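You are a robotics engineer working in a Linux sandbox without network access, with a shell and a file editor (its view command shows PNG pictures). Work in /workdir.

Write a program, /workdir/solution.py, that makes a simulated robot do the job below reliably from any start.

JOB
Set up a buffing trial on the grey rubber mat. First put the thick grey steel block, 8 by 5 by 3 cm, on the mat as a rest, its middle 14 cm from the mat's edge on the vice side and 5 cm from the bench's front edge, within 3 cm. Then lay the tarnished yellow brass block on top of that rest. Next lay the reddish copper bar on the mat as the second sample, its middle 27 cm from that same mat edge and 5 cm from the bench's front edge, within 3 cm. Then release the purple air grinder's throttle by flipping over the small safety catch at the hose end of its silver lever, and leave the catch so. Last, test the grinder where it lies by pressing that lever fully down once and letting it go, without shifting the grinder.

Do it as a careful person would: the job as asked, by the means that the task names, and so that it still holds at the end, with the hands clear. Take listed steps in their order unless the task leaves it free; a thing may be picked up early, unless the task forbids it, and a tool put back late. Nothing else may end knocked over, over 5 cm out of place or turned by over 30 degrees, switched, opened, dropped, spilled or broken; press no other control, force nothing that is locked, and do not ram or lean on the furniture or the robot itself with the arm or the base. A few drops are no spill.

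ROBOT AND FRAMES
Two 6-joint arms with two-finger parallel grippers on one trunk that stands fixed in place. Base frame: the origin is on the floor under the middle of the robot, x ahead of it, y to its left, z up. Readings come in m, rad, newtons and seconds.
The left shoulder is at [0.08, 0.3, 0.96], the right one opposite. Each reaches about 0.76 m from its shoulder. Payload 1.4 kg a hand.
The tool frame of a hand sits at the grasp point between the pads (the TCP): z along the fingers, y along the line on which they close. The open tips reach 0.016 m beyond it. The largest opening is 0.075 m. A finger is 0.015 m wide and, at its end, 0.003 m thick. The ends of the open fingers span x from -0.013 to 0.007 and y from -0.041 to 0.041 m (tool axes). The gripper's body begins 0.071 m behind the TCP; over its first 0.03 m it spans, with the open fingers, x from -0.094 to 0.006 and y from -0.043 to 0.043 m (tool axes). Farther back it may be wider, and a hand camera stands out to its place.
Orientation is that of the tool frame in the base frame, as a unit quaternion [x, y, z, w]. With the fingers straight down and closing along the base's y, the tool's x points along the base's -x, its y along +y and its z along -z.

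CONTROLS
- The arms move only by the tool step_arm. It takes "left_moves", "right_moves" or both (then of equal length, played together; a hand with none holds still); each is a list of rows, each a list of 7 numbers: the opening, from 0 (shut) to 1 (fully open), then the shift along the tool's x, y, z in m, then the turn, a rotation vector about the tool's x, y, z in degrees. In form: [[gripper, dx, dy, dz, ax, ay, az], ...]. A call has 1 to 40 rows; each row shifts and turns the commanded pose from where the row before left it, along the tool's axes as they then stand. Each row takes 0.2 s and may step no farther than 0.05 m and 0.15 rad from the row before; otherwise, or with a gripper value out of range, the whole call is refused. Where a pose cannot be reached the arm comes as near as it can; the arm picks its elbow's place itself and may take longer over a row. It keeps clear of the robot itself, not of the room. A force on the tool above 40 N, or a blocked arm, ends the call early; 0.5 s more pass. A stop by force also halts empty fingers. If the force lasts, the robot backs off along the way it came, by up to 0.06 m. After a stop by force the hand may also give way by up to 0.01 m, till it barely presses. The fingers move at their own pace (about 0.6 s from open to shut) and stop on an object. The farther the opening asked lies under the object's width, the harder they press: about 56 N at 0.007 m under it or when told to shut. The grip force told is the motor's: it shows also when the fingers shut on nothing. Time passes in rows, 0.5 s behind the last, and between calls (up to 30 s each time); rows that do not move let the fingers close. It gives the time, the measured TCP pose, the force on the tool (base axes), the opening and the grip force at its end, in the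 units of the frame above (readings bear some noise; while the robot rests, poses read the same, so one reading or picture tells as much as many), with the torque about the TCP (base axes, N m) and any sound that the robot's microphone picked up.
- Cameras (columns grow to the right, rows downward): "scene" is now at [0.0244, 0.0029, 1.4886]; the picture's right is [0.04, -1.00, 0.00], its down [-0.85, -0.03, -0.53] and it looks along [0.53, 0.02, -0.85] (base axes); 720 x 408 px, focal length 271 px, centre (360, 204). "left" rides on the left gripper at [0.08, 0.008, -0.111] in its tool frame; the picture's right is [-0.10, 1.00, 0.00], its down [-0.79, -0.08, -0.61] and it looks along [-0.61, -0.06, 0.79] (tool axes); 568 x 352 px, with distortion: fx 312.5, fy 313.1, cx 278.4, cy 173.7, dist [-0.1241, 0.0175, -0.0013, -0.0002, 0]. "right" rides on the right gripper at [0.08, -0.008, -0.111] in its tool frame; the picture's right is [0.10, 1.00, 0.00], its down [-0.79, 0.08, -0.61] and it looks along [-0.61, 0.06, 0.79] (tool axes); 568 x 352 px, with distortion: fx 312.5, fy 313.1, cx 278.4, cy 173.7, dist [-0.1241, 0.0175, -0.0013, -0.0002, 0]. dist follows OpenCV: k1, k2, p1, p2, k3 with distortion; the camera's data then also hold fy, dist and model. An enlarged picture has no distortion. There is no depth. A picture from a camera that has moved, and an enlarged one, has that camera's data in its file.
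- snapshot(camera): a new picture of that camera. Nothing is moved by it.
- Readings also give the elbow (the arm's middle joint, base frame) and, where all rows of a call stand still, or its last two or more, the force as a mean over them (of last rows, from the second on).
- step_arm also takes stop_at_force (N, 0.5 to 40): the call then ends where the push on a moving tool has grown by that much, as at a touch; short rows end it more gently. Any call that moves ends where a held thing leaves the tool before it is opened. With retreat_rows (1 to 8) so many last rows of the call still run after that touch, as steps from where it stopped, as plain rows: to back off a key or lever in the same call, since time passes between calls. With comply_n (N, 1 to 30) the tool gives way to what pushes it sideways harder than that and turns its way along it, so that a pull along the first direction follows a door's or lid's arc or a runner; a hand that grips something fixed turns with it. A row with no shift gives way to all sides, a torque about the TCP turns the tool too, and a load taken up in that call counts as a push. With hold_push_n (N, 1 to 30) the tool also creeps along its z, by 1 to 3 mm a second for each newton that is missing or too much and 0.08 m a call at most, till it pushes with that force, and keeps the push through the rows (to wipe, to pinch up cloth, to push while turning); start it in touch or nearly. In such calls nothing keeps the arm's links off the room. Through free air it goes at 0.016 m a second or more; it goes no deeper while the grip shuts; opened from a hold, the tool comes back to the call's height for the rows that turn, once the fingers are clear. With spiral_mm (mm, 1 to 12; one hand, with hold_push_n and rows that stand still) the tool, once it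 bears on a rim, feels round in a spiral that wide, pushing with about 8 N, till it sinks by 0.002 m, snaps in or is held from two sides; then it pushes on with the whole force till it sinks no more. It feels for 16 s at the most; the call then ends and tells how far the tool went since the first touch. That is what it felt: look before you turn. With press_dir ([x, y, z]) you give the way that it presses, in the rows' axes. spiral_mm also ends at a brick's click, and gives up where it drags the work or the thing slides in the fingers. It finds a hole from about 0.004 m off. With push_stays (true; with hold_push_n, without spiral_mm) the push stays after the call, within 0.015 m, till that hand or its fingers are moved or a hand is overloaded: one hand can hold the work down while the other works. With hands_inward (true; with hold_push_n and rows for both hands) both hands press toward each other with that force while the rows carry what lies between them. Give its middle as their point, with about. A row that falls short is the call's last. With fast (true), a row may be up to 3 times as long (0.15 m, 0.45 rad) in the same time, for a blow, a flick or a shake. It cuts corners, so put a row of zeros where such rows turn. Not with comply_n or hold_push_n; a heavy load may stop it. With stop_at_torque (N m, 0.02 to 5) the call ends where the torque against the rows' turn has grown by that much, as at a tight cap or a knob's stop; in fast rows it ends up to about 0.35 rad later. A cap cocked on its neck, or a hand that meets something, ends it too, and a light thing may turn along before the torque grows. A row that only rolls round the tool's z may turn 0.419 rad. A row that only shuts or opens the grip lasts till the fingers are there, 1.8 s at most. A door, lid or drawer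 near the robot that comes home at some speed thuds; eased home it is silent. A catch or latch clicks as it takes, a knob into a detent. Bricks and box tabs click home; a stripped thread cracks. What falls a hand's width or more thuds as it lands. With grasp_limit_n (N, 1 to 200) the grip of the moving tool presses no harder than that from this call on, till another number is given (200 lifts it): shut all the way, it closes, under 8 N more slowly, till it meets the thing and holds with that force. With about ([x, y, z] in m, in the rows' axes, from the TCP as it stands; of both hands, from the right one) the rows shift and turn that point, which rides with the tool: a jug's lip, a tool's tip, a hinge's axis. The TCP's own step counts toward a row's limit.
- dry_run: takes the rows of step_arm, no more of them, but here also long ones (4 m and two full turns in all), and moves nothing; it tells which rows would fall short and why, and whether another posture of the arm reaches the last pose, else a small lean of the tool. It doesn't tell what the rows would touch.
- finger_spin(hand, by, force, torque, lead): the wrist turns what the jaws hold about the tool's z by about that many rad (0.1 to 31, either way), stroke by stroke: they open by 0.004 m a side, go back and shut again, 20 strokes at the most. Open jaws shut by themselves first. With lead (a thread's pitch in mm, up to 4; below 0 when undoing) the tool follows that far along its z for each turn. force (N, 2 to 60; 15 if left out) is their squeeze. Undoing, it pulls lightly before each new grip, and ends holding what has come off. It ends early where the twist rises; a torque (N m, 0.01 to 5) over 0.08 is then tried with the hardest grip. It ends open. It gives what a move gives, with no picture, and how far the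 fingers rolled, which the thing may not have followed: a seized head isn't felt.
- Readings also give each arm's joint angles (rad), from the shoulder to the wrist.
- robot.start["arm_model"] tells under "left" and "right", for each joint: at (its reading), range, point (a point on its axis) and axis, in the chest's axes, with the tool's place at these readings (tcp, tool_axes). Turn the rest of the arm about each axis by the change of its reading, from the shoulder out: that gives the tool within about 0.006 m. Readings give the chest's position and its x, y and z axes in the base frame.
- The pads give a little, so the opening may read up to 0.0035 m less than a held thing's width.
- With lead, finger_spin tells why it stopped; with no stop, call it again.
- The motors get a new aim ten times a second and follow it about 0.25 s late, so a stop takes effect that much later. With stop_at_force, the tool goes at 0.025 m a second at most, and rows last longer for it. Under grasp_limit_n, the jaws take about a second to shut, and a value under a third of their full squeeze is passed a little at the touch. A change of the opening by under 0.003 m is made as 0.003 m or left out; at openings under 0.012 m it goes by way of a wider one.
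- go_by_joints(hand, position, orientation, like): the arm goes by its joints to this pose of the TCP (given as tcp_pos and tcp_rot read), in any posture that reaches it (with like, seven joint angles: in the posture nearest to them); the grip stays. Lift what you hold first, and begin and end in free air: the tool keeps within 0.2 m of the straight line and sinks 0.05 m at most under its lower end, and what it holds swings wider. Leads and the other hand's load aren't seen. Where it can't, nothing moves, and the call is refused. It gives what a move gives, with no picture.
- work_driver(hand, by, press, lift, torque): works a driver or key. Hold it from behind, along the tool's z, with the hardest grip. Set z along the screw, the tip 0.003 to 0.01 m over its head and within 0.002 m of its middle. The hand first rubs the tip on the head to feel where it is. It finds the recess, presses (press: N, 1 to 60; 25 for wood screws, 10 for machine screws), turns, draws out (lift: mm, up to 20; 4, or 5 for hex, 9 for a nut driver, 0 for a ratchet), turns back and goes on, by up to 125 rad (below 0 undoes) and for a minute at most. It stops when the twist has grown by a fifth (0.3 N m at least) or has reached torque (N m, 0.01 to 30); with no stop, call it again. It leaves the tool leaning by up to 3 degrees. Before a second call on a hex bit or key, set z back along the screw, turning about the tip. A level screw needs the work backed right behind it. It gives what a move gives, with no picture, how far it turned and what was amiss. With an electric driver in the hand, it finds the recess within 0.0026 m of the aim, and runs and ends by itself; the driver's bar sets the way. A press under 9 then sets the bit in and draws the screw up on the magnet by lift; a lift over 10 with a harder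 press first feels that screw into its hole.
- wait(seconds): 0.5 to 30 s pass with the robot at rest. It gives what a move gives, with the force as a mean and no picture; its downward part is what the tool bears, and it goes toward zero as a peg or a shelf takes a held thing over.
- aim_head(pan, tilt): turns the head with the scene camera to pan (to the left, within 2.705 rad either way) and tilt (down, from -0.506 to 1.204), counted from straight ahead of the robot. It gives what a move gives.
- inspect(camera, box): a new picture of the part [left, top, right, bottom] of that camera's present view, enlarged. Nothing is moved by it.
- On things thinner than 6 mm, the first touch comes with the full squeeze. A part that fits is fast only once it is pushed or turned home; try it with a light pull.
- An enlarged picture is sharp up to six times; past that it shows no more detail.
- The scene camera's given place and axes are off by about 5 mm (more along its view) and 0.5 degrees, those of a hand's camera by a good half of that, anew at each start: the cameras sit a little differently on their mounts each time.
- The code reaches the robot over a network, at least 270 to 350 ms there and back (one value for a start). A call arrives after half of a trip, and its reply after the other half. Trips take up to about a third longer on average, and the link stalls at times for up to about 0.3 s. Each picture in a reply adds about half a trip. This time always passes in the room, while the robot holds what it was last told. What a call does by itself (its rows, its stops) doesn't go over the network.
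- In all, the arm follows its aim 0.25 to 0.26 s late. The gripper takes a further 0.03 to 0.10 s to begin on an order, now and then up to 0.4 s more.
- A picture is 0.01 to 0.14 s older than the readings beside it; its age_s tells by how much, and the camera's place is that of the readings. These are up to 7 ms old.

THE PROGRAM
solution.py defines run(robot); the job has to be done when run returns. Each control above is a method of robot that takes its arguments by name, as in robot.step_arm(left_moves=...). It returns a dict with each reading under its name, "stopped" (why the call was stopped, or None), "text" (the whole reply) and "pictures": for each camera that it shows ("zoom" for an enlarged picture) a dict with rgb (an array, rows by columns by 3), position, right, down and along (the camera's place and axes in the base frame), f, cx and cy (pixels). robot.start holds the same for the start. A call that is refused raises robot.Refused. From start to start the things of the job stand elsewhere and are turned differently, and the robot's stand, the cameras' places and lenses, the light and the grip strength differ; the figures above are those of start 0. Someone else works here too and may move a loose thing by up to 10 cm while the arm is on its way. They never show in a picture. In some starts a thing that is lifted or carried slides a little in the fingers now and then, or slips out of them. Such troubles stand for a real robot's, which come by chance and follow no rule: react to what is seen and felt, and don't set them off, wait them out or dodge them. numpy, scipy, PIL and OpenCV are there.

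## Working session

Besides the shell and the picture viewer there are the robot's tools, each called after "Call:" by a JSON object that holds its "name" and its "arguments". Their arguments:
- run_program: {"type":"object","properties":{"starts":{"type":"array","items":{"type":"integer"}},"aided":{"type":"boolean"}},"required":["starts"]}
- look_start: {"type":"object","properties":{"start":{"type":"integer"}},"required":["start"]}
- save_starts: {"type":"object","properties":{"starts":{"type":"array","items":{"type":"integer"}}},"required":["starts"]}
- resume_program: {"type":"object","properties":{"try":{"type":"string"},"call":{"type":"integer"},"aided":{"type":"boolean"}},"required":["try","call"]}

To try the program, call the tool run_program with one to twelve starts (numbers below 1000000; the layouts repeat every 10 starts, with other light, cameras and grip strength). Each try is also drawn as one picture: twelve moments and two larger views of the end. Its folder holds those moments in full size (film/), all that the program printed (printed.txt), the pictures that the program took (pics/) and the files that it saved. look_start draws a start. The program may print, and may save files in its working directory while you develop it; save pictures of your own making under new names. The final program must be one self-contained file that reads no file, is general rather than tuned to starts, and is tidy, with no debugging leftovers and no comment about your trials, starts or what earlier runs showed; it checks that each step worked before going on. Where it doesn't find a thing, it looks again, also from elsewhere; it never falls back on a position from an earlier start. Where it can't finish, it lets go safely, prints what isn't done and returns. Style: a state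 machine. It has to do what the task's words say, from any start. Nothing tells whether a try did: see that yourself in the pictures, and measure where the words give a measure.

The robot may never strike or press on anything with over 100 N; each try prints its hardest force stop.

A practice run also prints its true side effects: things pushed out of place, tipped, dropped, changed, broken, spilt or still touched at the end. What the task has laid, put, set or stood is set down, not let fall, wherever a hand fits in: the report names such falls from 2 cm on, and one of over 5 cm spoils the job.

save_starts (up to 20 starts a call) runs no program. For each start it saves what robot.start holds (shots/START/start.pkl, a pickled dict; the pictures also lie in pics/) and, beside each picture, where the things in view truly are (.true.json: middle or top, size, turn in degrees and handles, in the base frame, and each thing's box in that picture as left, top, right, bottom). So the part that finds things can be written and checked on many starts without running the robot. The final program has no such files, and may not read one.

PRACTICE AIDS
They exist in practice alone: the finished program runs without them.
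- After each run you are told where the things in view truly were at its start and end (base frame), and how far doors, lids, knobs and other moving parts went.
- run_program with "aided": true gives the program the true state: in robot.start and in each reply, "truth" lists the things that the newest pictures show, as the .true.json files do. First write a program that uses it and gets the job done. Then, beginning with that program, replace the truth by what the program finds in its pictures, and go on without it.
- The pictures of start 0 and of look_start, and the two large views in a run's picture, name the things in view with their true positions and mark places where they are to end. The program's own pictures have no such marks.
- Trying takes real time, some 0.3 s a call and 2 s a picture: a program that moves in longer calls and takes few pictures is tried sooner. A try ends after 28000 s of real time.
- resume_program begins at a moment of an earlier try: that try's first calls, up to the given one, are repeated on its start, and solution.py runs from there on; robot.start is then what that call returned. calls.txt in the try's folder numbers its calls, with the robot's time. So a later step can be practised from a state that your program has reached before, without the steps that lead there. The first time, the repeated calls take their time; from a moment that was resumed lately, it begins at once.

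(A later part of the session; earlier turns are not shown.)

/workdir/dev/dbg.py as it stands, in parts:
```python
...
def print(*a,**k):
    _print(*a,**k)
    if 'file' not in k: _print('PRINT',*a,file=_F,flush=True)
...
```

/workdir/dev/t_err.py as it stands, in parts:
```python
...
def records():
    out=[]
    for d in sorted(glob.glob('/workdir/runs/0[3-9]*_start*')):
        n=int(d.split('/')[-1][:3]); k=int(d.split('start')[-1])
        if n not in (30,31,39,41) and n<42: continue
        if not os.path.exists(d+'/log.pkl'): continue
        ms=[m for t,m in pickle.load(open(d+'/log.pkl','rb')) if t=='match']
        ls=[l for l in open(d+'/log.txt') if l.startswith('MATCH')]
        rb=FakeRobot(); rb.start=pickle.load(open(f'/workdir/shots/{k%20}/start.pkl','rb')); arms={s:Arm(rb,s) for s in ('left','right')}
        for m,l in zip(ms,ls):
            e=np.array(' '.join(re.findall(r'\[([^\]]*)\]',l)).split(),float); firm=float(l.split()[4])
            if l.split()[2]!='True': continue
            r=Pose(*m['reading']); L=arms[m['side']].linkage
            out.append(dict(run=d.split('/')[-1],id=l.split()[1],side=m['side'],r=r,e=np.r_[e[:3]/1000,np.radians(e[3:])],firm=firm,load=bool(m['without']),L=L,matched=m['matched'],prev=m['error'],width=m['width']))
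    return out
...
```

```bash
cd /workdir; cat src/f_bench.py src/g_sight.py
```

```text
# ---------------------------------------------------------------- the bench and the head camera

GOALS = {"steel": (0.05, -0.14), "copper": (0.05, -0.27)}


@dataclass
class Bench:
    """What has been seen, all in the head camera's reckoning."""
    mat: Pose
    edge: Pose
    vice: Pose
    grey: np.ndarray
    overview: View
    grinder: Pose = None
    lean: float = None
    pieces: dict = field(default_factory=dict)

    def level(self, points, margin=0.0):
        """The height of what lies flat under these points: bench, mat or the vice's plate."""
        on_mat, on_plate = self.mat.to_local(points), self.vice.to_local(points)
        return np.select([(on_mat[..., 0] > -margin) & (on_mat[..., 1] < margin),
                          (on_plate[..., 0] < 0.185 + margin) & (np.abs(on_plate[..., 1]) < 0.104 + margin)],
                         [MAT_Z, BENCH_Z + 0.005], BENCH_Z)

    def support(self, name, box):
        """The height at which a piece rests here; with one end propped up, at its middle."""
        steel = self.pieces.get("steel")
        if name != "steel" and steel and (np.abs(steel.pose.to_local(box.pose.p)) < steel.size / 2)[:2].all():
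            return steel.top
        middle = float(self.level(box.pose.p))
        return (middle + max(middle, self.level(box.corners(), -0.003).max())) / 2

    def goal(self, name):
        if name == "brass":
            return self.pieces["steel"].pose.p
        return self.edge.to_world((*GOALS[name], 0))

    def miss(self, name):
        return np.linalg.norm((self.pieces[name].pose.p - self.goal(name))[:2])

    def in_place(self, name):
        if name not in self.pieces or (name == "brass" and "steel" not in self.pieces):
            return False
        level = self.pieces["steel"].top if name == "brass" else MAT_Z
        return abs(self.pieces[name].bottom - level) < 0.005 and self.miss(name) < (0.014 if name == "brass" else 0.02)

    def stacked(self, name):
        return name in self.pieces and self.pieces[name].bottom > MAT_Z + 0.01

    def missing(self):
        return [name for name in SIZES if name not in self.pieces] + ["grinder"] * (not self.grinder or self.lean is None)

    def things(self, without=()):
        boxes = [box for name, box in self.pieces.items() if name not in without]
        if self.grinder and "grinder" not in without:
            boxes += grinder_boxes(self.grinder)
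        return boxes + ([] if "vice" in without else vice_boxes(self.vice))

    def slab(self):
        return span_box(self.edge, (0, 1), (-1.2, 1.2), (-0.2, MAT_Z - BENCH_Z))

    def clutter(self):
        """The back of the bench, where other work stands."""
        return span_box(self.edge, (0.24, 1), (-1.2, 1.2), (0, 0.3))

    def in_sight(self, points, eye, without):
        sights = np.linspace(points, eye, 60)[1:]
        return np.all([box.distance(sights).min(axis=0) > 0 for box in self.things(without)], axis=0)

    def grinder_support(self, view):
        """How firmly the picture shows the grinder at its known place, and which share of it is in view."""
        eye = self.grinder.to_local(view.pose.p)
        lines = np.concatenate([grinder_outline(eye)[0], lever_outline(eye)[0]])
        lines, weights = split(self.grinder.to_world(lines), np.ones(len(lines)), 0.015)
        clear = self.in_sight(lines.mean(axis=1), view.pose.p, ("grinder",))
        if not clear.any():
            return 0.0, 0.0
        firm, seen = edge_support(view, lines[clear], weights[clear])
        return firm, seen * clear.mean()

    def landmarks(self, eye, without=()):
        """The edges that a camera at eye should see, and their weights."""
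        plate = tuple(part[:2] for part in vice_outline(None))
        groups = [("mat", self.mat, mat_outline), ("vice", self.vice, lambda _: split(*plate))]
        if self.grinder:
            groups += [("grinder", self.grinder, outline) for outline in (grinder_outline, lever_outline)]
        for name, box in self.pieces.items():
            groups.append((name, box.pose, Box(flat_pose(0, 0, 0, 0), box.size).edges))
        all_lines, all_weights = [], []
        for name, pose, outline in groups:
            if name not in without:
                lines, weights = outline(pose.to_local(eye))
                lines = pose.to_world(lines)
                clear = self.in_sight(lines.mean(axis=1), eye, (name, *without))
                all_lines += list(lines[clear])
                all_weights += list(weights[clear])
        return np.array(all_lines).reshape(-1, 2, 3), np.array(all_weights)

    def grey_in(self, view):
        """The mat's grey in another camera, from how its colours differ from the head camera's."""
        points = level_grid(self.edge, np.arange(0.01, 0.24, 0.008), np.arange(-0.34, 0.2, 0.008))
        here, there = view.project(points), self.overview.project(points)
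        both = view.shows(here) & self.overview.shows(there)
        if both.sum() < 30:
            return self.grey
        cast = sample(view.tones, here[both]) - sample(self.overview.tones, there[both])
        return self.grey + np.clip(np.median(cast, axis=0)[1:], -0.12, 0.12)

    def settled(self, view, name, box):
        """The box slid along its line of sight until it rests on what is under it."""
        for _ in range(2):
            ray = box.pose.p - view.pose.p
            box = Box(box.pose.moved(ray * (self.support(name, box) - box.bottom) / ray[2]), box.size)
        return box

    def candidates(self, view, name, size, centre, radius, grey):
        """Places where the piece may lie in this picture, the likeliest first, with their fit."""
        poses = top_candidates(view, name, size, BENCH_Z + 0.004, centre, radius, grey, 7)
        if name != "steel" and "steel" in self.pieces:
            steel = self.pieces["steel"]
            poses += top_candidates(view, name, size, steel.top, steel.pose.p, 0.04, grey, 2)
        found = []
        for pose in poses:
            box, fit = fit_piece(view, name, self.settled(view, name, Box(pose, size)), grey)
            free = all(other.distance(box.pose.p) > 0.005 for other in self.things((name, "steel")))
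            if free and 0 < self.edge.to_local(box.pose.p)[0] < 0.29:
                found.append((box, fit))
        return sorted(found, key=lambda entry: -entry[1])

    def note_missing(self, view, centre):
        """Takes the missing pieces from a hand's picture, if they show clearly near the centre."""
        grey = self.grey_in(view)
        for name in sorted(SIZES.keys() - self.pieces.keys()):
            found = [(box, fit) for size in resting_sizes(name) for box, fit in self.candidates(view, name, size, centre, 0.15, grey)
                     if fit > 0.78 and np.linalg.norm(box.pose.p - centre) < 0.16]
            if found:
                self.pieces[name] = max(found, key=lambda entry: entry[1])[0]


class Head:
    """Surveys the bench with the head camera."""

    PANS = (0.0, -0.25, 0.25, -0.6, 0.6)

    def __init__(self, robot):
        self.robot = robot
        self.pans = itertools.cycle(self.PANS)
        self.wide = None

    def zoom(self, points):
        pixels, shape = self.wide.project(points), self.wide.shape
        half = shape / 2 * np.clip((np.ptp(pixels, axis=0) / shape).max(), 1 / 6, 1)
        middle = np.clip((pixels.min(axis=0) + pixels.max(axis=0)) / 2, half, shape - half)
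        box = [int(side) for side in (*(middle - half), *(middle + half))]
        return View(self.robot.inspect(camera="scene", box=box)["pictures"]["zoom"])

    def overview(self, corner):
        return self.zoom(corner.to_world([(-0.03, -0.37, 0), (-0.03, 0.4, 0), (0.32, 0, 0)]))

    def find_bench(self):
        """Turns the head on from where it last was, until it sees the mat and the vice."""
        for pan in itertools.islice(self.pans, len(self.PANS)):
            self.robot.aim_head(pan=pan, tilt=0.85)
            self.wide = View(self.robot.snapshot(camera="scene")["pictures"]["scene"])
            mat = find_mat_corner(self.wide)
            if not mat:
                continue
            view = self.overview(mat)
            mat, firm, _ = fit_flat(view, mat, mat_outline, (7, 3, 2))
            edge = find_bench_frame(view, mat)
            if firm < 0.6 or not edge:
                continue
            patch = level_grid(mat, np.arange(0.02, 0.25, 0.01), np.arange(-0.3, -0.02, 0.01))
            grey = np.median(sample(view.tones, view.project(patch)), axis=(0, 1))[1:]
            vice = find_vice(view, edge, grey)
            if vice:
                close = self.zoom(vice.to_world([(-0.06, 0.06, 0.15), (0, -0.11, 0), (0.19, 0, 0.12)]))
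                vice = fit_flat(close, vice, vice_outline, (8, 4, 2), (0.005, 0.005, 1e-5, 0.015))[0]
                return Bench(mat, edge, vice, grey, view)
        raise Setback("the mat and the vice were not found")

    def confirm(self, bench, name, box):
        """A close look at where a piece is thought to be."""
        view = self.zoom(box.corners())
        for other, cover in bench.pieces.items():
            if other != name and cover.top > box.top + 0.005:
                view.hide(cover.corners())
        box, _ = fit_piece(view, name, box, bench.grey, (12, 6, 3))
        return fit_piece(view, name, bench.settled(view, name, box), bench.grey, (4, 3, 2))

    def find_piece(self, bench, name):
        """The piece's likeliest place; a poorer fit will do at or near the one last known."""
        known = bench.pieces.get(name)

        def rated(box):
            box, fit = self.confirm(bench, name, box)
            moved = np.linalg.norm(box.pose.p - known.pose.p) if known else 1.0
            return fit + np.interp(moved, (0.012, 0.02, 0.11, 0.16), (0.22, 0.12, 0.12, 0.0)), box

        areas = [(size, bench.edge.to_world((0.12, -0.03, 0)), 0.36) for size in resting_sizes(name)]
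        best = rated(known) if known else (0.0, None)
        if best[0] < 1.02:
            for size, centre, radius in ([(known.size, known.pose.p, 0.11)] if known else []) + areas:
                for box, fit in bench.candidates(bench.overview, name, size, centre, radius, bench.grey)[:3]:
                    if fit > 0.4 and best[0] < 1.02:
                        best = max(best, rated(box), key=lambda entry: entry[0])
                if best[0] > 0.78:
                    break
        return best[1] if best[0] > 0.68 else None

    def find_grinder(self, bench, view):
        """A close look at the grinder and its catch, where this picture shows them roughly."""
        grey = bench.grey_in(view)
        bench.grinder, rough = None, find_sleeve(view, bench.edge, grey)
        if rough and view is not bench.overview:
            rough, _ = fit_grinder(view, rough, grey)
        if rough:
            bench.grinder, lean = fit_grinder(self.zoom(rough.to_world([(-0.2, 0, 0), (0.1, 0, 0)])), rough, bench.grey)
            bench.lean = bench.lean if lean is None else lean

    def survey(self, bench):
        """Looks for the loose things anew; those not seen are struck off."""
        bench.overview = self.overview(bench.mat)
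        self.find_grinder(bench, bench.overview)
        for name in filter(bench.stacked, SIZES):
            bench.pieces[name], _ = self.confirm(bench, name, bench.pieces[name])
        for name in SIZES:
            box = self.find_piece(bench, name)
            bench.pieces.pop(name, None)
            if box:
                bench.pieces[name] = box

# ---------------------------------------------------------------- the hand cameras

def finger_outline(opening):
    """The fingers' edges near their tips, in the tool frame."""
    lines = []
    for side in (-1, 1):
        inner = side * opening / 2
        lines += [[(0.006, inner + side * 0.0032, 0.011), (0.006, inner + side * 0.007, -0.015)],
                  [(-0.037, inner, -0.024), (-0.0055, inner, 0.011)]][::side]
    return np.array(lines)


def hand_picture(arm):
    """A picture from the hand and its camera's pose in the tool frame."""
    arm.rest()
    height, width = np.shape(arm.robot.start["pictures"][arm.side]["rgb"])[:2]
    view = View(arm.robot.inspect(camera=arm.side, box=[0, 0, width, height])["pictures"]["zoom"])
    return view, arm.reading.inverse() @ view.pose


def calibrate_mount(arm):
    """Finds where the camera sits on the hand, from the dark open fingers before a lighter ground."""
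    view, camera = hand_picture(arm)
    lines = finger_outline(arm.width)
    points = np.linspace(lines[:, 0], lines[:, 1], 10, axis=1)
    ends = view.project(lines, camera)
    normals = unit(ends[:, 1] - ends[:, 0])[:, ::-1] * (-1, 1)
    others = ends.mean(axis=1)[[1, 0, 3, 2]]
    normals *= np.sign(((ends.mean(axis=1) - others) * normals).sum(axis=1))[:, None]
    ticks = np.arange(-0.009, 0.0091, 0.0006)
    mounts = np.array(list(itertools.product(ticks, ticks, ticks)))
    pixels = view.project(points - mounts[:, None, None], camera)
    light = view.tones[..., 0]
    step = sample(light, pixels + 1.5 * normals[:, None]) - sample(light, pixels - 1.5 * normals[:, None])
    score = np.tanh(step / 0.4).mean(axis=(1, 2)) - 0.004 * ((mounts / 0.003) ** 2).sum(axis=1)
    if score.max() < 0.3:
        return False
    arm.mount = fit_edges(view, lines, np.ones(4), camera.moved, np.full(3, 0.003), mounts[score.argmax()], (2, 2))
    return True


def hand_view(arm):
    """The hand's picture at the pose now believed, with the hand itself masked out."""
    view, camera = hand_picture(arm)
    view.pose = arm.pose @ camera.moved(arm.mount)
    for side in (-1, 1):
        for upper, lower in zip(FINGER, FINGER[1:]):
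            view.hide(arm.pose.to_world([(x, side * (arm.width / 2 + out), z) for z, far, thick in (upper, lower)
                                         for x in (0.006, far) for out in (0, thick)]))
    view.hide(arm.pose.to_world(list(itertools.product((-0.094, 0.008), (-0.06, 0.06), (-0.052, -0.1)))))
    return view


def likely_shifts(view, lines, weights, reach=50, count=4):
    """The shifts in the picture that lay these lines best on its edges."""
    ends = view.project(lines)
    score = np.zeros((2 * reach + 1,) * 2, np.float32)
    for (a, b), weight in zip(ends, weights):
        length = np.linalg.norm(b - a)
        points = np.linspace(a, b, int(np.clip(length / 5, 2, 30)))
        points = points[view.shows(points, -reach / 2)]
        if len(points) > 1:
            normal = np.float32((b - a)[::-1] * (-1, 1) / length)
            slope = view.slopes[0] * normal[0] + view.slopes[1] * normal[1]
            slope *= 1 - view.hidden[..., None]
            patches = [cv2.getRectSubPix(slope, score.shape, tuple(point.tolist())) for point in points]
            firm = firmness(np.mean(patches, axis=0) * 0.6)
            score += weight * np.sqrt(len(points)) * ndimage.maximum_filter(firm, 5)
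    score = cv2.GaussianBlur(score, (0, 0), 2)
    shifts = []
    for _ in range(count):
        row, column = np.unravel_index(score.argmax(), score.shape)
        shifts.append(np.array([column - reach, row - reach]))
        score[max(row - 8, 0):row + 9, max(column - 8, 0):column + 9] = 0
    return shifts


def match_hand(arm, view, bench, focus, without=()):
    """Lays the known edges on the hand's picture and so corrects the hand's pose and the view's."""
    lines, weights = bench.landmarks(view.pose.p, without)
    ahead = (view.pose.to_local(lines)[..., 2] > 0.04).all(axis=1)
    lines, weights = lines[ahead], weights[ahead]
    weights = weights / (1 + (np.linalg.norm(lines.mean(axis=1) - focus, axis=1) / 0.25) ** 2)
    tcp, depth = arm.pose.p, view.pose.to_local(focus)[2]

    def camera_at(step):
        return view.pose.nudged(step, tcp)

    def attempt(shift, reaches):
        start = np.r_[-view.pose.R[:, :2] @ shift * depth / view.f, 0, 0, 0]
        step = fit_edges(view, lines, weights, camera_at, spread, start, reaches)
        firm, _ = edge_support(view, lines, weights, camera_at(step))
        return firm - 0.004 * ((step / spread) ** 2).sum(), step

    spread = np.repeat((0.004, 0.01) if arm.matched else (0.01, 0.04), 3)
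    shifts = [np.zeros(2)] + likely_shifts(view, lines, weights)
    fit, step = max((attempt(shift, reaches) for shift in shifts for reaches in ((12, 8, 5, 3, 2), (5, 3, 2))),
                    key=lambda entry: entry[0])
    if fit < (0.55 if arm.matched else 0.62):
        return False
    arm.calibration.correct(arm.flexed, arm.pose.nudged(step, tcp))
    arm.matched = True
    view.pose = camera_at(step)
    return True


def refind_piece(view, bench, name, lenient):
    """The piece where the hand's matched picture shows it; None if it is not near its known place.
    If lenient, a faint outline there will do, as in glare or shade."""
    known, grey = bench.pieces[name], bench.grey_in(view)
    box, fit = fit_piece(view, name, known, grey, (4, 3, 2), spread=(0.004, 0.004, 1e-5, 0.06))
    if fit < 0.85:
        others = bench.candidates(view, name, known.size, known.pose.p, 0.07, grey)
        if others and others[0][1] > max(fit + 0.1, 0.65):
            box, fit = others[0]
    if fit < 0.55:
        return known if lenient and fit > 0.3 else None
    return Box(Pose(box.pose.p, yawed(known.pose.yaw + wrap(box.pose.yaw - known.pose.yaw, np.pi))), known.size)


def refind_load(arm, view, load):
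    """The held piece in the tool frame, after it may have slid or swung between the pads."""
    camera = arm.pose.inverse() @ view.pose
    lines, weights = load.edges(camera.p)

    def motion(state):
        return np.array([state[0], state[1], state[2], 0, state[3], 0])
    fits = []
    for sink, swing in itertools.product((0.0, 0.005, 0.01), (0.0, -0.2, 0.2)):
        start = np.r_[arm.pose.R.T @ (-sink * UP), swing]
        state = fit_edges(view, lines, weights, lambda state: camera.nudged(-motion(state), load.pose.p),
                          np.array([0.005, 0.001, 0.005, 0.1]), start, (12, 7, 4, 2))
        box = Box(load.pose.nudged(motion(state), load.pose.p), load.size)
        fits.append((edge_support(view, *box.edges(camera.p), camera)[0] - 0.2 * abs(state[3]), box))
    firm, box = max(fits, key=lambda entry: entry[0])
    return box if firm > 0.6 else load
```

```bash
cd /workdir; cat src/d_body.py src/h_plan.py
```

```text
# ---------------------------------------------------------------- the robot's body

FULL_OPENING = 0.075
TIP = np.array([0.005, 0.0, 0.013])  # the fingers' lowest corner, in the tool frame
# Slices through a finger: z, the x of its slanted edge, its thickness.
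FINGER = np.array([[0.013, -0.004, 0.003], [0.002, -0.012, 0.005], [-0.012, -0.024, 0.007],
                   [-0.024, -0.037, 0.012], [-0.036, -0.052, 0.017], [-0.046, -0.070, 0.021],
                   [-0.054, -0.094, 0.024], [-0.071, -0.094, 0.024]])


def aimed(heading, tilt, lean=0.0):
    """Tool axes for fingers that point down, tilted forward along the heading, leaning sideways."""
    heading, tilt, lean = np.broadcast_arrays(heading, tilt, lean)
    angles = np.stack([heading, lean, np.pi - tilt], axis=-1)
    return Rotation.from_euler("ZXY", angles.reshape(-1, 3)).as_matrix().reshape(heading.shape + (3, 3))


def hand_balls(opening):
    """Balls (x, y, z, radius) that cover the hand, in the tool frame."""
    balls = []
    for z, far, thick in FINGER:
        for x in np.linspace(0.006, far, 2 + int((0.006 - far) / 0.016)):
            for side in (-1, 1):
                balls += [(x, side * (opening / 2 + out), z, 0.0) for out in (0.0, thick)]
    for x, y in itertools.product(np.linspace(-0.094, 0.006, 6), np.linspace(-0.044, 0.044, 5)):
        balls += [(x, y, -0.072, 0.0), (x, y, -0.1, 0.0)]
    balls += [(-0.044, 0, z, 0.032) for z in (-0.12, -0.145)]
    balls += [(x, 0, -0.167, 0.04) for x in (-0.044, -0.09)]
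    balls += [(x, 0, -0.128, 0.007) for x in (0.0, 0.02, 0.04, 0.06)]
    balls.append((0.083, 0, -0.128, 0.014))
    return np.array(balls)


def box_balls(box):
    """Points on a box's edges and faces, in the form of hand_balls."""
    steps = [np.linspace(-s / 2, s / 2, 2 + int(s / 0.018)) for s in box.size]
    points = box.pose.to_world(list(itertools.product(*steps)))
    return np.column_stack([points, np.zeros(len(points))])


class Linkage:
    """Closed-form postures of one arm."""

    STIFFNESS = np.array([80, 80, 80, 10, 10, 10])  # N m per rad
    FRICTION = np.array([4, 0, 9, 8, 6, 4.5]) / 1000  # how far a turning joint trails, in rad
    FRICTION_BY_REACH = np.array([0, 0.024, 0, 0, 0, 0])

    def __init__(self, model, chest):
        points, axes = np.array(model["point"]) + chest, np.array(model["axis"])
        self.limits = np.array(model["range"])[[1, 3, 4, 5, 6]]
        self.base = np.array([*points[0, :2], points[1, 2]])
        self.offset = np.linalg.norm(points[1] - self.base)
        self.upper, self.fore = np.linalg.norm(np.diff(points[2:5], axis=0), axis=1)
        along = np.linalg.lstsq(np.column_stack([axes[5], -axes[6]]), points[6] - points[5], rcond=None)[0]
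        wrist = points[5] + along[0] * axes[5]
        self.link = np.linalg.norm(wrist - points[4])
        self.wrist = np.array(model["tool_axes"]) @ (wrist - model["tcp"] - chest)
        bend = np.arccos(unit(points[3] - points[2]) @ unit(points[4] - points[3]))
        self.crook = model["at"][3] - bend
        self.drag = 0.9  # the share of the friction that commands allow for

    def posture(self, p, R):
        """For stacks of tool poses: the spare reach (m, below 0 out of reach), then the angles,
        places and axes of the joints from the shoulder to the roll."""
        wrist = p + R @ self.wrist
        out = unit((wrist - self.base) * (1, 1, 0))
        across = np.cross(UP, out)
        fingers = R[..., 2]
        aside = (fingers * across).sum(axis=-1)
        flat = unit(fingers - aside[..., None] * across)
        joint = wrist - self.link * flat
        radial = ((joint - self.base) * out).sum(axis=-1) - self.offset
        rise = joint[..., 2] - self.base[2]
        span = np.hypot(radial, rise)
        cosine = (span ** 2 - self.upper ** 2 - self.fore ** 2) / (2 * self.upper * self.fore)
        bend = np.arccos(np.clip(cosine, -1, 1))
        shoulder = np.arctan2(radial, rise) - np.arctan2(self.fore * np.sin(bend),
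                                                         self.upper + self.fore * np.cos(bend))
        pitch = np.arctan2((flat * out).sum(axis=-1), flat[..., 2]) % (2 * np.pi)
        level = np.cross(across, flat)
        roll = np.arctan2((R[..., 1] * level).sum(axis=-1), (R[..., 0] * level).sum(axis=-1))
        angles = np.stack([shoulder, bend + self.crook, pitch - shoulder - bend - self.crook,
                           np.pi / 2 + np.arcsin(aside), roll], axis=-1)
        room = np.minimum(angles - self.limits[:, 0], self.limits[:, 1] - angles).min(axis=-1)
        spare = np.minimum.reduce([self.upper + self.fore - span, 0.15 * room, radial - 0.135])
        root = self.base + self.offset * out
        elbow = root + self.upper * (np.sin(shoulder)[..., None] * out + np.cos(shoulder)[..., None] * UP)
        return spare, angles, (root, elbow, joint, wrist, wrist), (across, across, across, level, fingers)

    def joints(self, p, R):
        """The places and axes of all six joints, and the tool's shift and turn for a turn of each."""
        _, _, places, axes = self.posture(p, R)
        places, axes = (np.stack(np.broadcast_arrays(*stack), axis=-2) for stack in ((self.base, *places), (UP, *axes)))
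        return places, axes, np.concatenate([np.cross(axes, p[..., None, :] - places), axes], axis=-1)

    def sliding(self, before, a, b):
        """Which way each joint has last turned (-1 to 1), after a move from a to b."""
        turns = np.linalg.lstsq(self.joints(b.p, b.R)[2].T, a.step_to(b), rcond=1e-3)[0]
        return np.clip(before + turns / 0.003, -1, 1)

    def braced(self, pose, push, sliding=0.0):
        """The command under which the springy joints reach the pose and there exert this force (N)."""
        places, axes, motions = self.joints(pose.p, pose.R)
        gives = motions[:, :3] @ push / self.STIFFNESS
        friction = self.FRICTION + self.FRICTION_BY_REACH * abs(motions[1, 2]) + 0.07 * np.abs(gives) * (push[2] > 0)
        for place, axis, angle in reversed(list(zip(places, axes, gives + self.drag * sliding * friction))):
            pose = pose.nudged(np.r_[0, 0, 0, axis * angle], place)
        return pose

    def sag(self, p, R, weight):
        """For stacks of tool poses, how far at most the tool hangs below its command under a load."""
        motions = self.joints(p, R)[2][..., :3]
        levers = motions[..., 2]
        angles = (1.12 * weight / self.STIFFNESS + self.FRICTION_BY_REACH) * levers + self.FRICTION * np.sign(levers)
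        return np.linalg.norm((angles[..., None] * motions).sum(axis=-2), axis=-1)

    def solve(self, p, R):
        """The spare reach, and the middles of balls that cover the forearm."""
        spare, _, (_, elbow, joint, _, _), _ = self.posture(p, R)
        return spare, np.stack([joint + share * (elbow - joint) for share in (0, 0.2, 0.4, 0.6)], axis=-2)


class Calibration:
    """How far a hand truly is from its readings. Part of that comes from the joints' zeros and so
    changes with the posture; the rest is taken to stay as last seen."""

    PRIOR = np.r_[np.radians([1.2, 0.5, 0.5, 2.5, 1.5, 1.5]), np.repeat((0.006, 0.009), 3)]
    DRIFT = np.r_[np.zeros(6), np.repeat((0.0015, 0.005), 3)]

    def __init__(self, linkage):
        self.linkage = linkage
        self.flaws, self.doubt = np.zeros(12), np.diag(self.PRIOR ** 2)

    def error(self, p, R):
        return self.flaws[:6] @ self.linkage.joints(p, R)[2] + self.flaws[6:]

    def as_read(self, p, R):
        error = self.error(p, R)
        return p - error[..., :3], turn(-error[..., 3:]) @ R

    def as_true(self, reading):
        pose = reading
        for _ in range(3):
            pose = reading.nudged(self.error(pose.p, pose.R), reading.p)
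        return pose

    def correct(self, reading, pose):
        """Takes in that the hand, at this reading, was seen at this pose."""
        effects = np.vstack([self.linkage.joints(pose.p, pose.R)[2], np.eye(6)])
        self.doubt += np.diag(self.DRIFT ** 2)
        gain = self.doubt @ effects @ np.linalg.inv(effects.T @ self.doubt @ effects)
        self.flaws += gain @ (reading.step_to(pose) - self.flaws @ effects)
        self.doubt -= gain @ effects.T @ self.doubt


def clearance(boxes, p, R, balls, forearm=None, doubt=0.0):
    """For stacks of tool poses, the least gap between the balls and the boxes. A doubt about the
    tool's orientation (rad) takes off more of it the farther a ball is from the fingertips."""
    points = p[:, None] + balls[:, :3] @ R.transpose(0, 2, 1)
    radii = balls[:, 3] + doubt * np.linalg.norm(balls[:, :3], axis=1)
    if forearm is not None:
        points = np.concatenate([points, forearm], axis=1)
        radii = np.r_[radii, [0.045] * forearm.shape[1]]
    gap = np.full(len(p), 0.06)
    for box in boxes:
        near = np.flatnonzero(box.distance(p) < 0.4)
        if len(near):
            gap[near] = np.minimum(gap[near], (box.distance(points[near]) - radii).min(axis=1))
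    return gap


def between(a, b, step=0.012, swing=0.07):
    """Evenly spaced poses from a (left out) to b, as stacks of places and axes."""
    spin = turn_vector(b.R @ a.R.T)
    count = int(np.ceil(max(np.linalg.norm(b.p - a.p) / step, np.linalg.norm(spin) / swing, 1)))
    shares = np.arange(1, count + 1)[:, None] / count
    return a.p + shares * (b.p - a.p), turn(shares * spin) @ a.R


def cheapest_route(nodes, costs, passable):
    """The cheapest way from nodes[0] to nodes[1], straightened; legs are tested once they are wanted."""
    costs, tested = costs.copy(), set()
    for _ in range(120):
        total, before = dijkstra(costs, indices=0, return_predecessors=True)
        if not np.isfinite(total[1]):
            return None
        order = [1]
        while order[0] != 0:
            order.insert(0, before[order[0]])
        legs = set(zip(order, order[1:]))
        blocked = {(a, b) for a, b in legs - tested if not passable(nodes[a], nodes[b])}
        tested |= legs - blocked
        for a, b in blocked:
            costs[a, b] = np.inf
        if not blocked:
            ahead, route = [nodes[k] for k in order], []
            while len(ahead) > 1:
                reach = next(k for k in range(len(ahead) - 1, 0, -1) if k == 1 or passable(ahead[0], ahead[k]))
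                ahead = ahead[reach:]
                route.append(ahead[0])
            return route
    return None


# ---------------------------------------------------------------- planning

TILTS = np.radians([15, 22, 29, 35, 40, 45, 49, 53])
# Ways to meet a piece that is not square to the hand: (skew about the upright, sideways lean).
SLANTS = np.radians([(0, 0), (10, 0), (-10, 0), (20, 0), (-20, 0), (0, 6), (0, -6), (0, 12), (0, -12),
                     (12, 7), (12, -7), (-12, 7), (-12, -7), (22, 11), (22, -11), (-22, 11), (-22, -11)])
SLACKS = (0.0105, 0.006)  # between each open finger and the piece
TIP_GAP = 0.003
STANDOFF = 0.06
LIFT = 0.03
DRAG = 0.045
MOST_SAG = 0.104  # an arm that hangs farther below its command counts as blocked
CHANCE = np.random.default_rng(0)


@dataclass
class Grip:
    """A way to hold a piece: heading in quarter turns from its length, and tilt. If the hand comes
    skewed or leaning, the closing pads turn the piece square to them. It holds the middle, or so far ahead of it."""
    arm: Arm
    quarter: int
    tilt: float
    skew: float = 0.0
    lean: float = 0.0
    slack: float = SLACKS[0]
    ahead: float = 0.0

    def square(self):
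        return Grip(self.arm, self.quarter, self.tilt)

    def width(self, size):
        return size[1 - self.quarter % 2]

    def span(self, size):
        """The opening at which the fingers just pass the piece."""
        return self.width(size) / np.cos(self.skew) + 0.036 * np.tan(abs(self.skew)) + 0.6 * size[2] * abs(self.lean)

    def opening(self, size):
        return min(FULL_OPENING, self.span(size) + 2 * self.slack)

    def poses(self, bench, boxes):
        """Where the tool stands when it holds each of these boxes."""
        size, centres = boxes[0].size, np.array([box.pose.p for box in boxes])
        headings = np.array([box.pose.yaw for box in boxes]) + self.quarter * np.pi / 2
        R = aimed(headings + self.skew, self.tilt, self.lean)
        centres = centres + self.ahead * yawed(headings)[..., 0]
        half = self.opening(size) / 2
        floor = centres[:, 2] - size[2] / 2 + TIP_GAP
        for side in (-1, 1):
            floor = np.maximum(floor, bench.level(centres + side * half * R[..., 1], 0.006) + TIP_GAP / 2)
        top = centres[:, 2] + size[2] / 2
        tips = np.maximum(floor + half * abs(np.sin(self.lean)), top - 0.03)
        p = np.column_stack([centres[:, :2], (tips + top) / 2])
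        return p + R[..., 2] * ((tips - (R @ TIP)[:, 2] - p[:, 2]) / R[:, 2, 2])[:, None], R

    def pose(self, bench, box):
        return Pose(*(stack[0] for stack in self.poses(bench, [box])))

    def squared(self, box):
        return Box(Pose(box.pose.p, yawed(box.pose.yaw + self.skew)), box.size)

    def load(self, bench, box):
        """The piece in the tool frame once the pads have closed on it."""
        place = self.pose(bench, box).to_local(box.pose.p) * (1, 0, 1)
        return Box(Pose(place, aimed(self.quarter * np.pi / 2, self.tilt).T), box.size)


@dataclass
class Move:
    name: str
    grip: Grip
    source: Box
    target: Box
    dragged: bool = False


def varied(costs, amount):
    """The costs with some chance mixed in, so that a retry takes another way."""
    return costs + amount * CHANCE.random(np.shape(costs))


def standing_off(pose, distance=STANDOFF):
    return pose.moved(-distance * pose.R[:, 2])


def reach_costs(spare):
    return np.where(spare > 0.008, (np.maximum(0.04 - spare, 0) / 0.016) ** 2, np.inf)


def contact_costs(arm, bench, p, R, opening, without):
    """How awkward it is to bring the fingertips to each pose along the tool's axis; inf if unsafe."""
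    spare = np.minimum.reduce([arm.solve(at, R)[0] for at in (p, p + LIFT * UP, p - STANDOFF * R[..., 2])])
    costs = reach_costs(spare)
    ok = np.isfinite(costs)
    if ok.any():
        p, R, balls = p[ok], R[ok], hand_balls(opening)
        gap = clearance([bench.slab()] + bench.things(), p, R, balls[balls[:, 2] < -0.06])
        for back in (0.0, STANDOFF / 2, STANDOFF):
            at = p - back * R[..., 2]
            gap = np.minimum(gap, clearance(bench.things(without), at, R, balls, arm.solve(at, R)[1], 0.02))
        behind = clearance([bench.clutter()], p, R, balls)
        costs[ok] += np.where(gap < 0.002, np.inf, (np.maximum(0.02 - gap, 0) / 0.006) ** 2 + (np.minimum(behind, 0) / 0.015) ** 2)
    return costs


def slant_cost(grip, size, least=0.0055):
    slack = (grip.opening(size) - grip.span(size)) / 2
    tight = (max(0.01 - slack, 0) / 0.0025) ** 2 if slack > least else np.inf
    return tight + ((grip.tilt - 0.55) / 0.5) ** 2 + (grip.skew / 0.19) ** 2 + (grip.lean / 0.1) ** 2


def grip_costs(bench, name, grip, boxes):
    """How awkward it is to hold the piece in this grip at each of the boxes; inf if unsafe."""
    size = boxes[0].size
    p, R = grip.poses(bench, boxes)
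    sag = grip.arm.linkage.sag(*grip.arm.calibration.as_read(p + LIFT * UP, R), WEIGHTS[name])
    without = (name, "steel") if boxes[0].bottom > MAT_Z + 0.01 else (name,)
    return (contact_costs(grip.arm, bench, p, R, grip.opening(size), without)
            + np.where(sag < MOST_SAG, (np.maximum(sag - 0.08, 0) / 0.01) ** 2, np.inf) + slant_cost(grip, size))


def best_pick(bench, name, grip):
    """The cost and the slant at which this grip takes up the piece best."""
    source, best = bench.pieces[name], (np.inf, grip)
    if grip.arm.solve(*grip.poses(bench, [source]))[0][0] < -0.07:
        return best
    for slack, (skew, lean) in itertools.product(SLACKS, SLANTS):
        slanted = Grip(grip.arm, grip.quarter, grip.tilt, skew, lean, slack)
        if slant_cost(slanted, source.size) >= best[0]:
            continue
        cost = grip_costs(bench, name, slanted, [source])[0]
        if lean and cost < best[0]:
            level = grip.pose(bench, slanted.squared(source))
            cost += reach_costs(grip.arm.solve(level.p + LIFT * UP, level.R)[0])
        if cost < best[0]:
            best = cost, slanted
    return best


def gap_between(box, others):
    points = box_balls(box)[:, :3]
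    return min(other.distance(points).min() for other in others)


def room_costs(bench, name, boxes):
    """How tight each box lies to the other things and to the bench's front edge."""
    things = bench.things((name, "steel") if boxes[0].bottom > MAT_Z + 0.01 else (name,))
    costs = []
    for box in boxes:
        gap, front = gap_between(box, things), bench.edge.to_local(box.corners())[:, 0].min()
        costs.append(np.inf if gap < 0.004 else (max(0.025 - gap, 0) / 0.009) ** 2 + (max(0.02 - front, 0) / 0.008) ** 2)
    return np.array(costs)


def lying(size, place, level, yaws):
    return [Box(flat_pose(*place[:2], level + size[2] / 2, yaw), size) for yaw in yaws]


def goal_boxes(bench, name):
    """The piece at its goal, turned every way, and what speaks against each."""
    size, yaws = bench.pieces[name].size, np.radians(np.arange(0, 360, 7.5))
    if name == "brass":
        steel = bench.pieces["steel"]
        boxes = lying(size, steel.pose.p, steel.top, steel.pose.yaw + yaws)
        return boxes, room_costs(bench, name, boxes) + 4 * np.sin(yaws) ** 2
    boxes = lying(size, bench.goal(name), MAT_Z, bench.edge.yaw + yaws)
    for box in boxes:
        overhang = 0.01 - bench.edge.to_local(box.corners())[:, 0].min()
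        box.pose = box.pose.moved(max(overhang, 0) * bench.edge.R[:, 0])
    return boxes, room_costs(bench, name, boxes)


def spare_boxes(bench, name):
    """Free places where the piece can wait, clear of its goal and of the mat's side edge."""
    size, boxes = bench.pieces[name].size, []
    for x, y in itertools.product((0.05, 0.085), (0.14, 0.09, 0.045, -0.035, -0.06, -0.21, -0.3)):
        place = bench.edge.to_world((x, y, 0))
        if np.linalg.norm((place - bench.goal(name))[:2]) > 0.065:
            boxes += lying(size, place, float(bench.level(place)), np.radians(np.arange(0, 360, 15)))
    boxes = [box for box in boxes if not np.ptp(bench.level(box.corners()))]
    costs = room_costs(bench, name, boxes)
    return [box for box, cost in zip(boxes, costs) if cost < 8], costs[costs < 8]


def nearby_boxes(bench, name):
    """Places to which the piece can slide, and how far each is from being free and in easy reach."""
    source, things = bench.pieces[name], bench.things((name,))
    least = min(gap_between(source, things), 0.012) - 0.001
    boxes = []
    for shift in DRAG * yawed(np.radians(np.arange(0, 360, 15)))[..., 0]:
        path = [Box(source.pose.moved(share * shift), source.size) for share in (0.2, 0.5, 1.0)]
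        if all(gap_between(box, things) > least and abs(bench.level(box.corners()).max() - box.bottom) < 0.0045
               for box in path):
            boxes.append(path[-1])
    depths = np.array([bench.edge.to_local(box.pose.p)[0] for box in boxes])
    return boxes, (room_costs(bench, name, boxes) if boxes else 0) + ((depths - 0.08) / 0.035) ** 2


def square_grips(arms, size):
    return [Grip(arm, quarter, tilt) for arm in arms for quarter in range(4) for tilt in TILTS
            if size[1 - quarter % 2] < FULL_OPENING]


def plan_drag(bench, arms, name, retries):
    """A piece that is hemmed in or far off is held however it can be, and drawn along the bench.
    The fingers may brush the other pieces."""
    source, (targets, costs) = bench.pieces[name], nearby_boxes(bench, name)
    yielding = replace(bench, pieces={other: Box(box.pose, box.size - 0.007) for other, box in bench.pieces.items()})
    best, move = np.inf, None
    for square, (skew, lean), end in itertools.product(square_grips(arms, source.size), SLANTS, (0, -1, 1)):
        ahead = end * (source.size[square.quarter % 2] / 2 - 0.011)
        grip = replace(square, skew=skew, lean=lean, slack=0.0045, ahead=ahead)
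        cost = varied(slant_cost(grip, source.size, 0.004) + 2 * abs(end), 2 * retries)
        for boxes, more in (([source], 0), (targets, costs)):
            if targets and cost < best:
                table = contact_costs(grip.arm, yielding, *grip.poses(bench, boxes), grip.opening(source.size), (name,)) + more
                cost += table.min()
        if targets and cost < best:
            best, move = cost, Move(name, grip, source, targets[table.argmin()], True)
    return move


def plan_move(bench, arms, takers, name, retries, aside=False):
    """The best way for one of the takers to bring a piece to its goal; or else to a spare place,
    from which one of the arms can bring it there. None if there is no safe way."""
    source = bench.pieces[name]
    grips = square_grips(arms, source.size)
    picks, slanted = zip(*(best_pick(bench, name, grip) if grip.arm in takers else (np.inf, grip) for grip in grips))
    picks = varied(np.array(picks), 2 * retries)[:, None]
    targets, costs = goal_boxes(bench, name)
    puts = np.array([grip_costs(bench, name, grip, targets) for grip in grips]) + costs
    total = picks + puts + (np.inf if aside else 0)
    if total.min() > 10:
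        stops, costs = spare_boxes(bench, name)
        if stops:
            table = np.array([grip_costs(bench, name, grip, stops) for grip in grips])
            onward = 0 if aside else (table + puts.min(axis=1)[:, None]).min(axis=0)
            relay = picks + table + costs + onward
            if relay.min() + 4 < total.min():
                total, targets = relay, stops
    if not np.isfinite(total.min()):
        return plan_drag(bench, takers, name, retries)
    grip, target = np.unravel_index(total.argmin(), total.shape)
    return Move(name, slanted[grip], source, targets[target])


def plan_touch(bench, arms, frames, grasps, opening, retries):
    """The arm, and the best of these poses of the hand in the frame of a part that moves through the frames."""
    p, R, costs = grasps
    total = np.array([sum(contact_costs(arm, bench, frame.to_world(p), frame.R @ R, opening, ("grinder",))
                          for frame in frames) for arm in arms]) + costs
    if not np.isfinite(total.min()):
        raise Setback("no hand can reach the grinder safely")
    arm, best = np.unravel_index(varied(total, retries).argmin(), total.shape)
    return arms[arm], Pose(p[best], R[best])


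def plan_lookout(arm, bench, focus, axes, retries):
    """A pose with room to spare from which the hand's camera sees the focus and what lies around it."""
    heading, tilt = np.arctan2(axes[1, 2], axes[0, 2]), np.arccos(-axes[2, 2])
    swings, tilts, backs = np.array(list(itertools.product(
        np.linspace(-1.2, 1.2, 13), np.linspace(0.25, 0.95, 8), (0.11, 0.135, 0.16)))).T
    R = aimed(heading + swings, tilts)
    p = focus - backs[:, None] * R[..., 2]
    spare, forearm = arm.solve(p, R)
    gap = clearance(bench.things() + [bench.slab()], p, R, hand_balls(FULL_OPENING), forearm, 0.06)
    awkward = 0.008 * np.abs(swings) + 0.02 * np.abs(tilts - min(tilt, 0.6)) + 0.05 * np.abs(backs - 0.125)
    best = np.argmax(np.minimum(gap, 0.032) - varied(awkward, 0.01 * retries) - 2 * np.maximum(0.025 - spare, 0))
    return Pose(p[best], R[best])


def plan_route(arm, bench, goal, load=None, without=()):
    """Poses that lead clear of everything to the goal; a load stays low and over the bench."""
    start = arm.pose
    balls = hand_balls(arm.width if load else max(arm.width, arm.opening))
    if load:
        balls = np.vstack([balls, box_balls(load)])
    things = bench.things(without) + [bench.slab()]

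    def gaps(p, R):
        spare, forearm = arm.solve(p, R)
        gap = clearance(things, p, R, balls, forearm, 0.02 if arm.matched else 0.06)
        gap = np.minimum(gap, clearance([bench.clutter()], p, R, balls) + 0.04)
        off = load is not None and bench.edge.to_local(p)[:, 0] < 0.025
        return np.where((spare < 0) | off, -1.0, np.minimum(gap, 0.002 + 2 * spare))

    first, last = (Rotation.from_matrix(pose.R).as_euler("ZXY") for pose in (start, goal))
    for angles, pose in ((first, start), (last, goal)):
        outward = np.arctan2(*(pose.p - arm.linkage.base)[1::-1])
        angles[0], angles[2] = outward + wrap(angles[0] - outward), wrap(np.pi - angles[2])
    lifts = (0, 0.012, 0.025, 0.04, 0.06, 0.085, 0.12) if load else (0, 0.02, 0.04, 0.065, 0.095, 0.13, 0.17, 0.21)
    backs = (-0.025, 0, 0.025) if load else (-0.05, 0, 0.05, 0.1)
    nodes = [start, goal]
    distance = np.linalg.norm(goal.p - start.p)
    for share in np.linspace(0, 1, 3 + int(distance / 0.05)):
        twists = {0.0, 0.5, 1.0, share}
        for twist, lift, back in itertools.product(twists, lifts, backs):
            heading, lean, tilt = first + twist * (last - first)
            place = start.p + share * (goal.p - start.p) + lift * UP - back * bench.edge.R[:, 0]
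            nodes.append(Pose(place, aimed(heading, tilt, lean)))
    p, R = np.array([node.p for node in nodes]), np.array([node.R for node in nodes])
    room = gaps(p, R)
    apart = np.linalg.norm(p[:, None] - p, axis=-1)
    swing = np.arccos(np.clip((np.einsum("aij,bij->ab", R, R) - 1) / 2, -1, 1))
    height = (p[:, 2] - p[:2, 2].min()) * (25 if load else 0)
    costs = apart * (1 + (height[:, None] + height) / 2) + 0.04 * swing + 0.002
    costs[apart + 0.04 * swing > 0.08] = np.inf

    def eased(places):
        """Near the two ends, no more room is asked for than these have."""
        return (room[:2] + 0.25 * np.linalg.norm(places[:, None] - p[:2], axis=-1)).min(axis=1)

    for wanted in (0.02, 0.013, 0.007, 0.002):
        def passable(a, b):
            places, axes = between(a, b)
            return (gaps(places, axes) >= np.minimum(wanted, eased(places) - 0.002)).all()
        kept = np.r_[0, 1, 2 + np.flatnonzero(room[2:] >= np.minimum(wanted + 0.002, eased(p[2:])))]
        route = cheapest_route([nodes[k] for k in kept], costs[np.ix_(kept, kept)], passable)
        if route:
            return route
    raise Setback(f"no clear way was found for the {arm.side} hand")
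```

```bash
cd /workdir; cp -r src /tmp/src_bak5; awk 'length>120 {print FILENAME":"FNR": "length}' src/*.py; cat src/*.py > /tmp/final.py; python - <<'E'
import ast,re
src=open('/tmp/final.py').read(); t=ast.parse(src)
names={}
for n in ast.walk(t):
    if isinstance(n,(ast.FunctionDef,ast.ClassDef)): names[n.name]=n.lineno
for n in t.body:
    if isinstance(n,ast.Assign):
        for x in ast.walk(n.targets[0]):
            if isinstance(x,ast.Name): names[x.id]=n.lineno
    if isinstance(n,(ast.Import,ast.ImportFrom)):
        for a in n.names: names[a.asname or a.name]=n.lineno
for k,l in names.items():
    c=len(re.findall(r'\b'+k+r'\b',src))
    if c<2: print('unused',k,l)
# unused args/locals
for f in ast.walk(t):
    if isinstance(f,ast.FunctionDef):
        loads={x.id for x in ast.walk(f) if isinstance(x,ast.Name) and isinstance(x.ctx,ast.Load)}
        stores={x.id for x in ast.walk(f) if isinstance(x,ast.Name) and isinstance(x.ctx,ast.Store)}|{a.arg for a in f.args.args}
        u=stores-loads-{'_','self'}
        if u: print(f.name,u)
E
grep -n "trial\|start [0-9]\|debug\|TODO\|earlier run" /tmp/final.py; cat dev/dbg.py | head -60
```

```text
src/b_view.py:58: 130
src/e_arm.py:62: 125
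src/f_bench.py:52: 122
src/f_bench.py:135: 133
src/h_plan.py:103: 131
src/h_plan.py:152: 121
src/h_plan.py:217: 127
unused __matmul__ 53
unused on_level 149
1:"""Sets up a buffing trial: steel rest, brass block, copper bar, safety catch, throttle test.


# ======== development harness ========
import pickle as _pk, sys as _sys, time as _time, traceback as _tb
from PIL import Image as _Im
np.set_printoptions(precision=1, suppress=True, linewidth=250)
_F=open('log.txt','w'); LOG=[]; _N=[0]; _T={}
def say(*a,**k): print(*a,file=_F,flush=True,**k)
def keep(tag, r):
    LOG.append((tag, r)); return r
def _draw(view, lines, pose=None, col=(0,255,0), im=None):
    if im is None:
        im=view.rgb.copy(); m=view.hidden>0.5; im[m]=(im[m]*0.7+np.array([0,0,60])).astype(np.uint8)
    if len(lines):
      for e in view.project(np.array(lines),pose):
        if np.abs(e).max()<1e4: cv2.line(im,tuple((e[0]*16).astype(int)),tuple((e[1]*16).astype(int)),col,1,cv2.LINE_AA,4)
    return im
def _save(im,tag,flip=True):
    _N[0]+=1; _Im.fromarray(im[::-1,::-1] if flip else im).save(f'd{_N[0]:02d}_{tag}.png'); return f'd{_N[0]:02d}'
def _wrap(owner,name,after):
    g=globals(); f=g[name] if owner is None else getattr(owner,name)
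    def w(*a,**k):
        t=_time.time()
        try: r=f(*a,**k)
        except Setback:
            if name=='play': after(None,0,*a,**k)
            raise
        after(r,_time.time()-t,*a,**k); return r
    w.__name__=name
    if owner is None: g[name]=w
    else: setattr(owner,name,w)
Arm.error=property(lambda s: s.flexed.step_to(s.pose))
_take=Arm.take
def _tk(self,reply): _take(self,reply); self.reply=reply
Arm.take=_tk
def _play(r,t,arm,cmds,*a,**k):
    fr=_sys._getframe(2); names=[]
    while fr and len(names)<2:
        if fr.f_code.co_name not in('w','<lambda>'): names.append(fr.f_code.co_name)
        fr=fr.f_back
    rp=arm.reply
    txt=[l for l in rp['text'].split('\n') if not l.startswith(('left_','right_','clock','chest','head','left joints','right joints','pictures','stopped'))]
    tr=''
    for x in rp.get('truth') or []:
        if x['name']==_T.get('watch') and 'centre' in x: tr=f"T{np.array(x['centre'])*1000}"
    say(f" t{rp['clock']:5.1f} {arm.side[0]} {'<'.join(names)[:22]} n{len(cmds)} p{arm.pose.p*1000} lag{(arm.reading.p-cmds[-1].p)*1000}{np.degrees(turn_vector(arm.reading.R@cmds[-1].R.T))} w{arm.width*1000:.1f}",rp['stopped'] or '', *txt,tr)
_wrap(Arm,'play',_play)
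import copy as _cp
_mh=match_hand
def match_hand(arm,view,bench,focus,without=(),**k):
    keep('match',dict(rgb=view.rgb,f=view.f,centre=view.centre,pose=(view.pose.p,view.pose.R),hidden=view.hidden>0.5,reading=(arm.reading.p,arm.reading.R),error=arm.error,matched=arm.matched,focus=focus,without=without,bench=_flat(bench),side=arm.side,mount=arm.mount,width=arm.width))
    e0=arm.error; before=view.pose; t=_time.time(); r=_mh(arm,view,bench,focus,without,**k)
    L,w=bench.landmarks(view.pose.p,without); ok=(view.pose.to_local(L)[...,2]>0.04).all(axis=1); L,w=L[ok],w[ok]
    n=_save(_draw(view,L,im=_draw(view,L,before,(255,0,0))),'match')
    say(f"MATCH {n} {r} firm {edge_support(view,L,w)[0]:.2f} err {arm.error[:3]*1000}{np.degrees(arm.error[3:])} step {np.linalg.norm((arm.error-e0)[:3])*1000:.1f} {np.degrees(np.linalg.norm((arm.error-e0)[3:])):.1f} seen {edge_support(view,L,w)[1]:.2f}"); return r
def _flat(b):
    P=lambda q:None if q is None else (q.p,q.R)
    return dict(mat=P(b.mat),edge=P(b.edge),vice=P(b.vice),grinder=P(b.grinder),grey=b.grey,pieces={n:(P(x.pose),x.size) for n,x in b.pieces.items()})
def _refind(r,t,view,bench,name,*a):
    k=bench.pieces[name]
```

```bash
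cd /workdir; grep -H " tip .* l [1-9]" runs/*/log.txt | sed 's/runs\///; s/\/log.txt//; s/  */ /g; s/tip \[[^]]*\]//; s/g \[[^]]*\]//' | cut -c1-150 | awk '{k=$1; c[k]++; if(c[k]<=7) print}' | head -70
```

```text
022_start20: press  w3.5 F8.0 c 64.6 l 1.4  roll -2
022_start20: press  w3.5 F8.0 c 64.7 l 1.2  roll 0 heard: click, thud
022_start21: press  w4.3 F4.1 c 65.0 l 2.6  roll 2
022_start21: press  w4.3 F5.4 c 65.0 l 6.5  roll 2 heard: click
022_start21: press  w4.3 F6.7 c 65.0 l 10.0  roll 1 heard: thud
022_start21: press  w4.3 F8.0 c 65.0 l 10.0  roll 5
022_start21: press  w4.3 F8.0 c 65.0 l 10.0  roll 5
031_start3: press  w4.6 F4.3 c 64.5 l 2.6  roll -4
031_start3: press  w4.6 F5.7 c 64.5 l 5.9  roll -12
031_start3: press  w4.6 F7.1 c 64.5 l 9.7  roll -12 heard: click, thud
031_start31: press  w4.9 F7.1 c 64.5 l 1.5  roll 1 heard: click, thud
031_start32: press  w3.2 F7.1 c 64.2 l 1.8  roll 4
031_start32: press  w3.2 F7.1 c 64.4 l 3.2  roll 9 heard: click, thud
031_start44: press  w4.6 F7.1 c 64.4 l 1.4  roll 3
031_start44: press  w4.6 F7.1 c 64.6 l 1.9  roll 5 heard: click, thud
031_start46: press  w3.2 F4.3 c 64.6 l 1.7  roll 6
031_start46: press  w3.2 F5.7 c 64.6 l 5.6  roll 5
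031_start46: press  w3.2 F7.1 c 64.7 l 8.7  roll 6 heard: click
031_start46: press  w3.2 F7.1 c 64.7 l 9.3  roll 10 heard: thud
036_start3: press  w74.9 F0.0 [-2.2 1.5 0.5] c 64.5 l 3.1  roll 3
```

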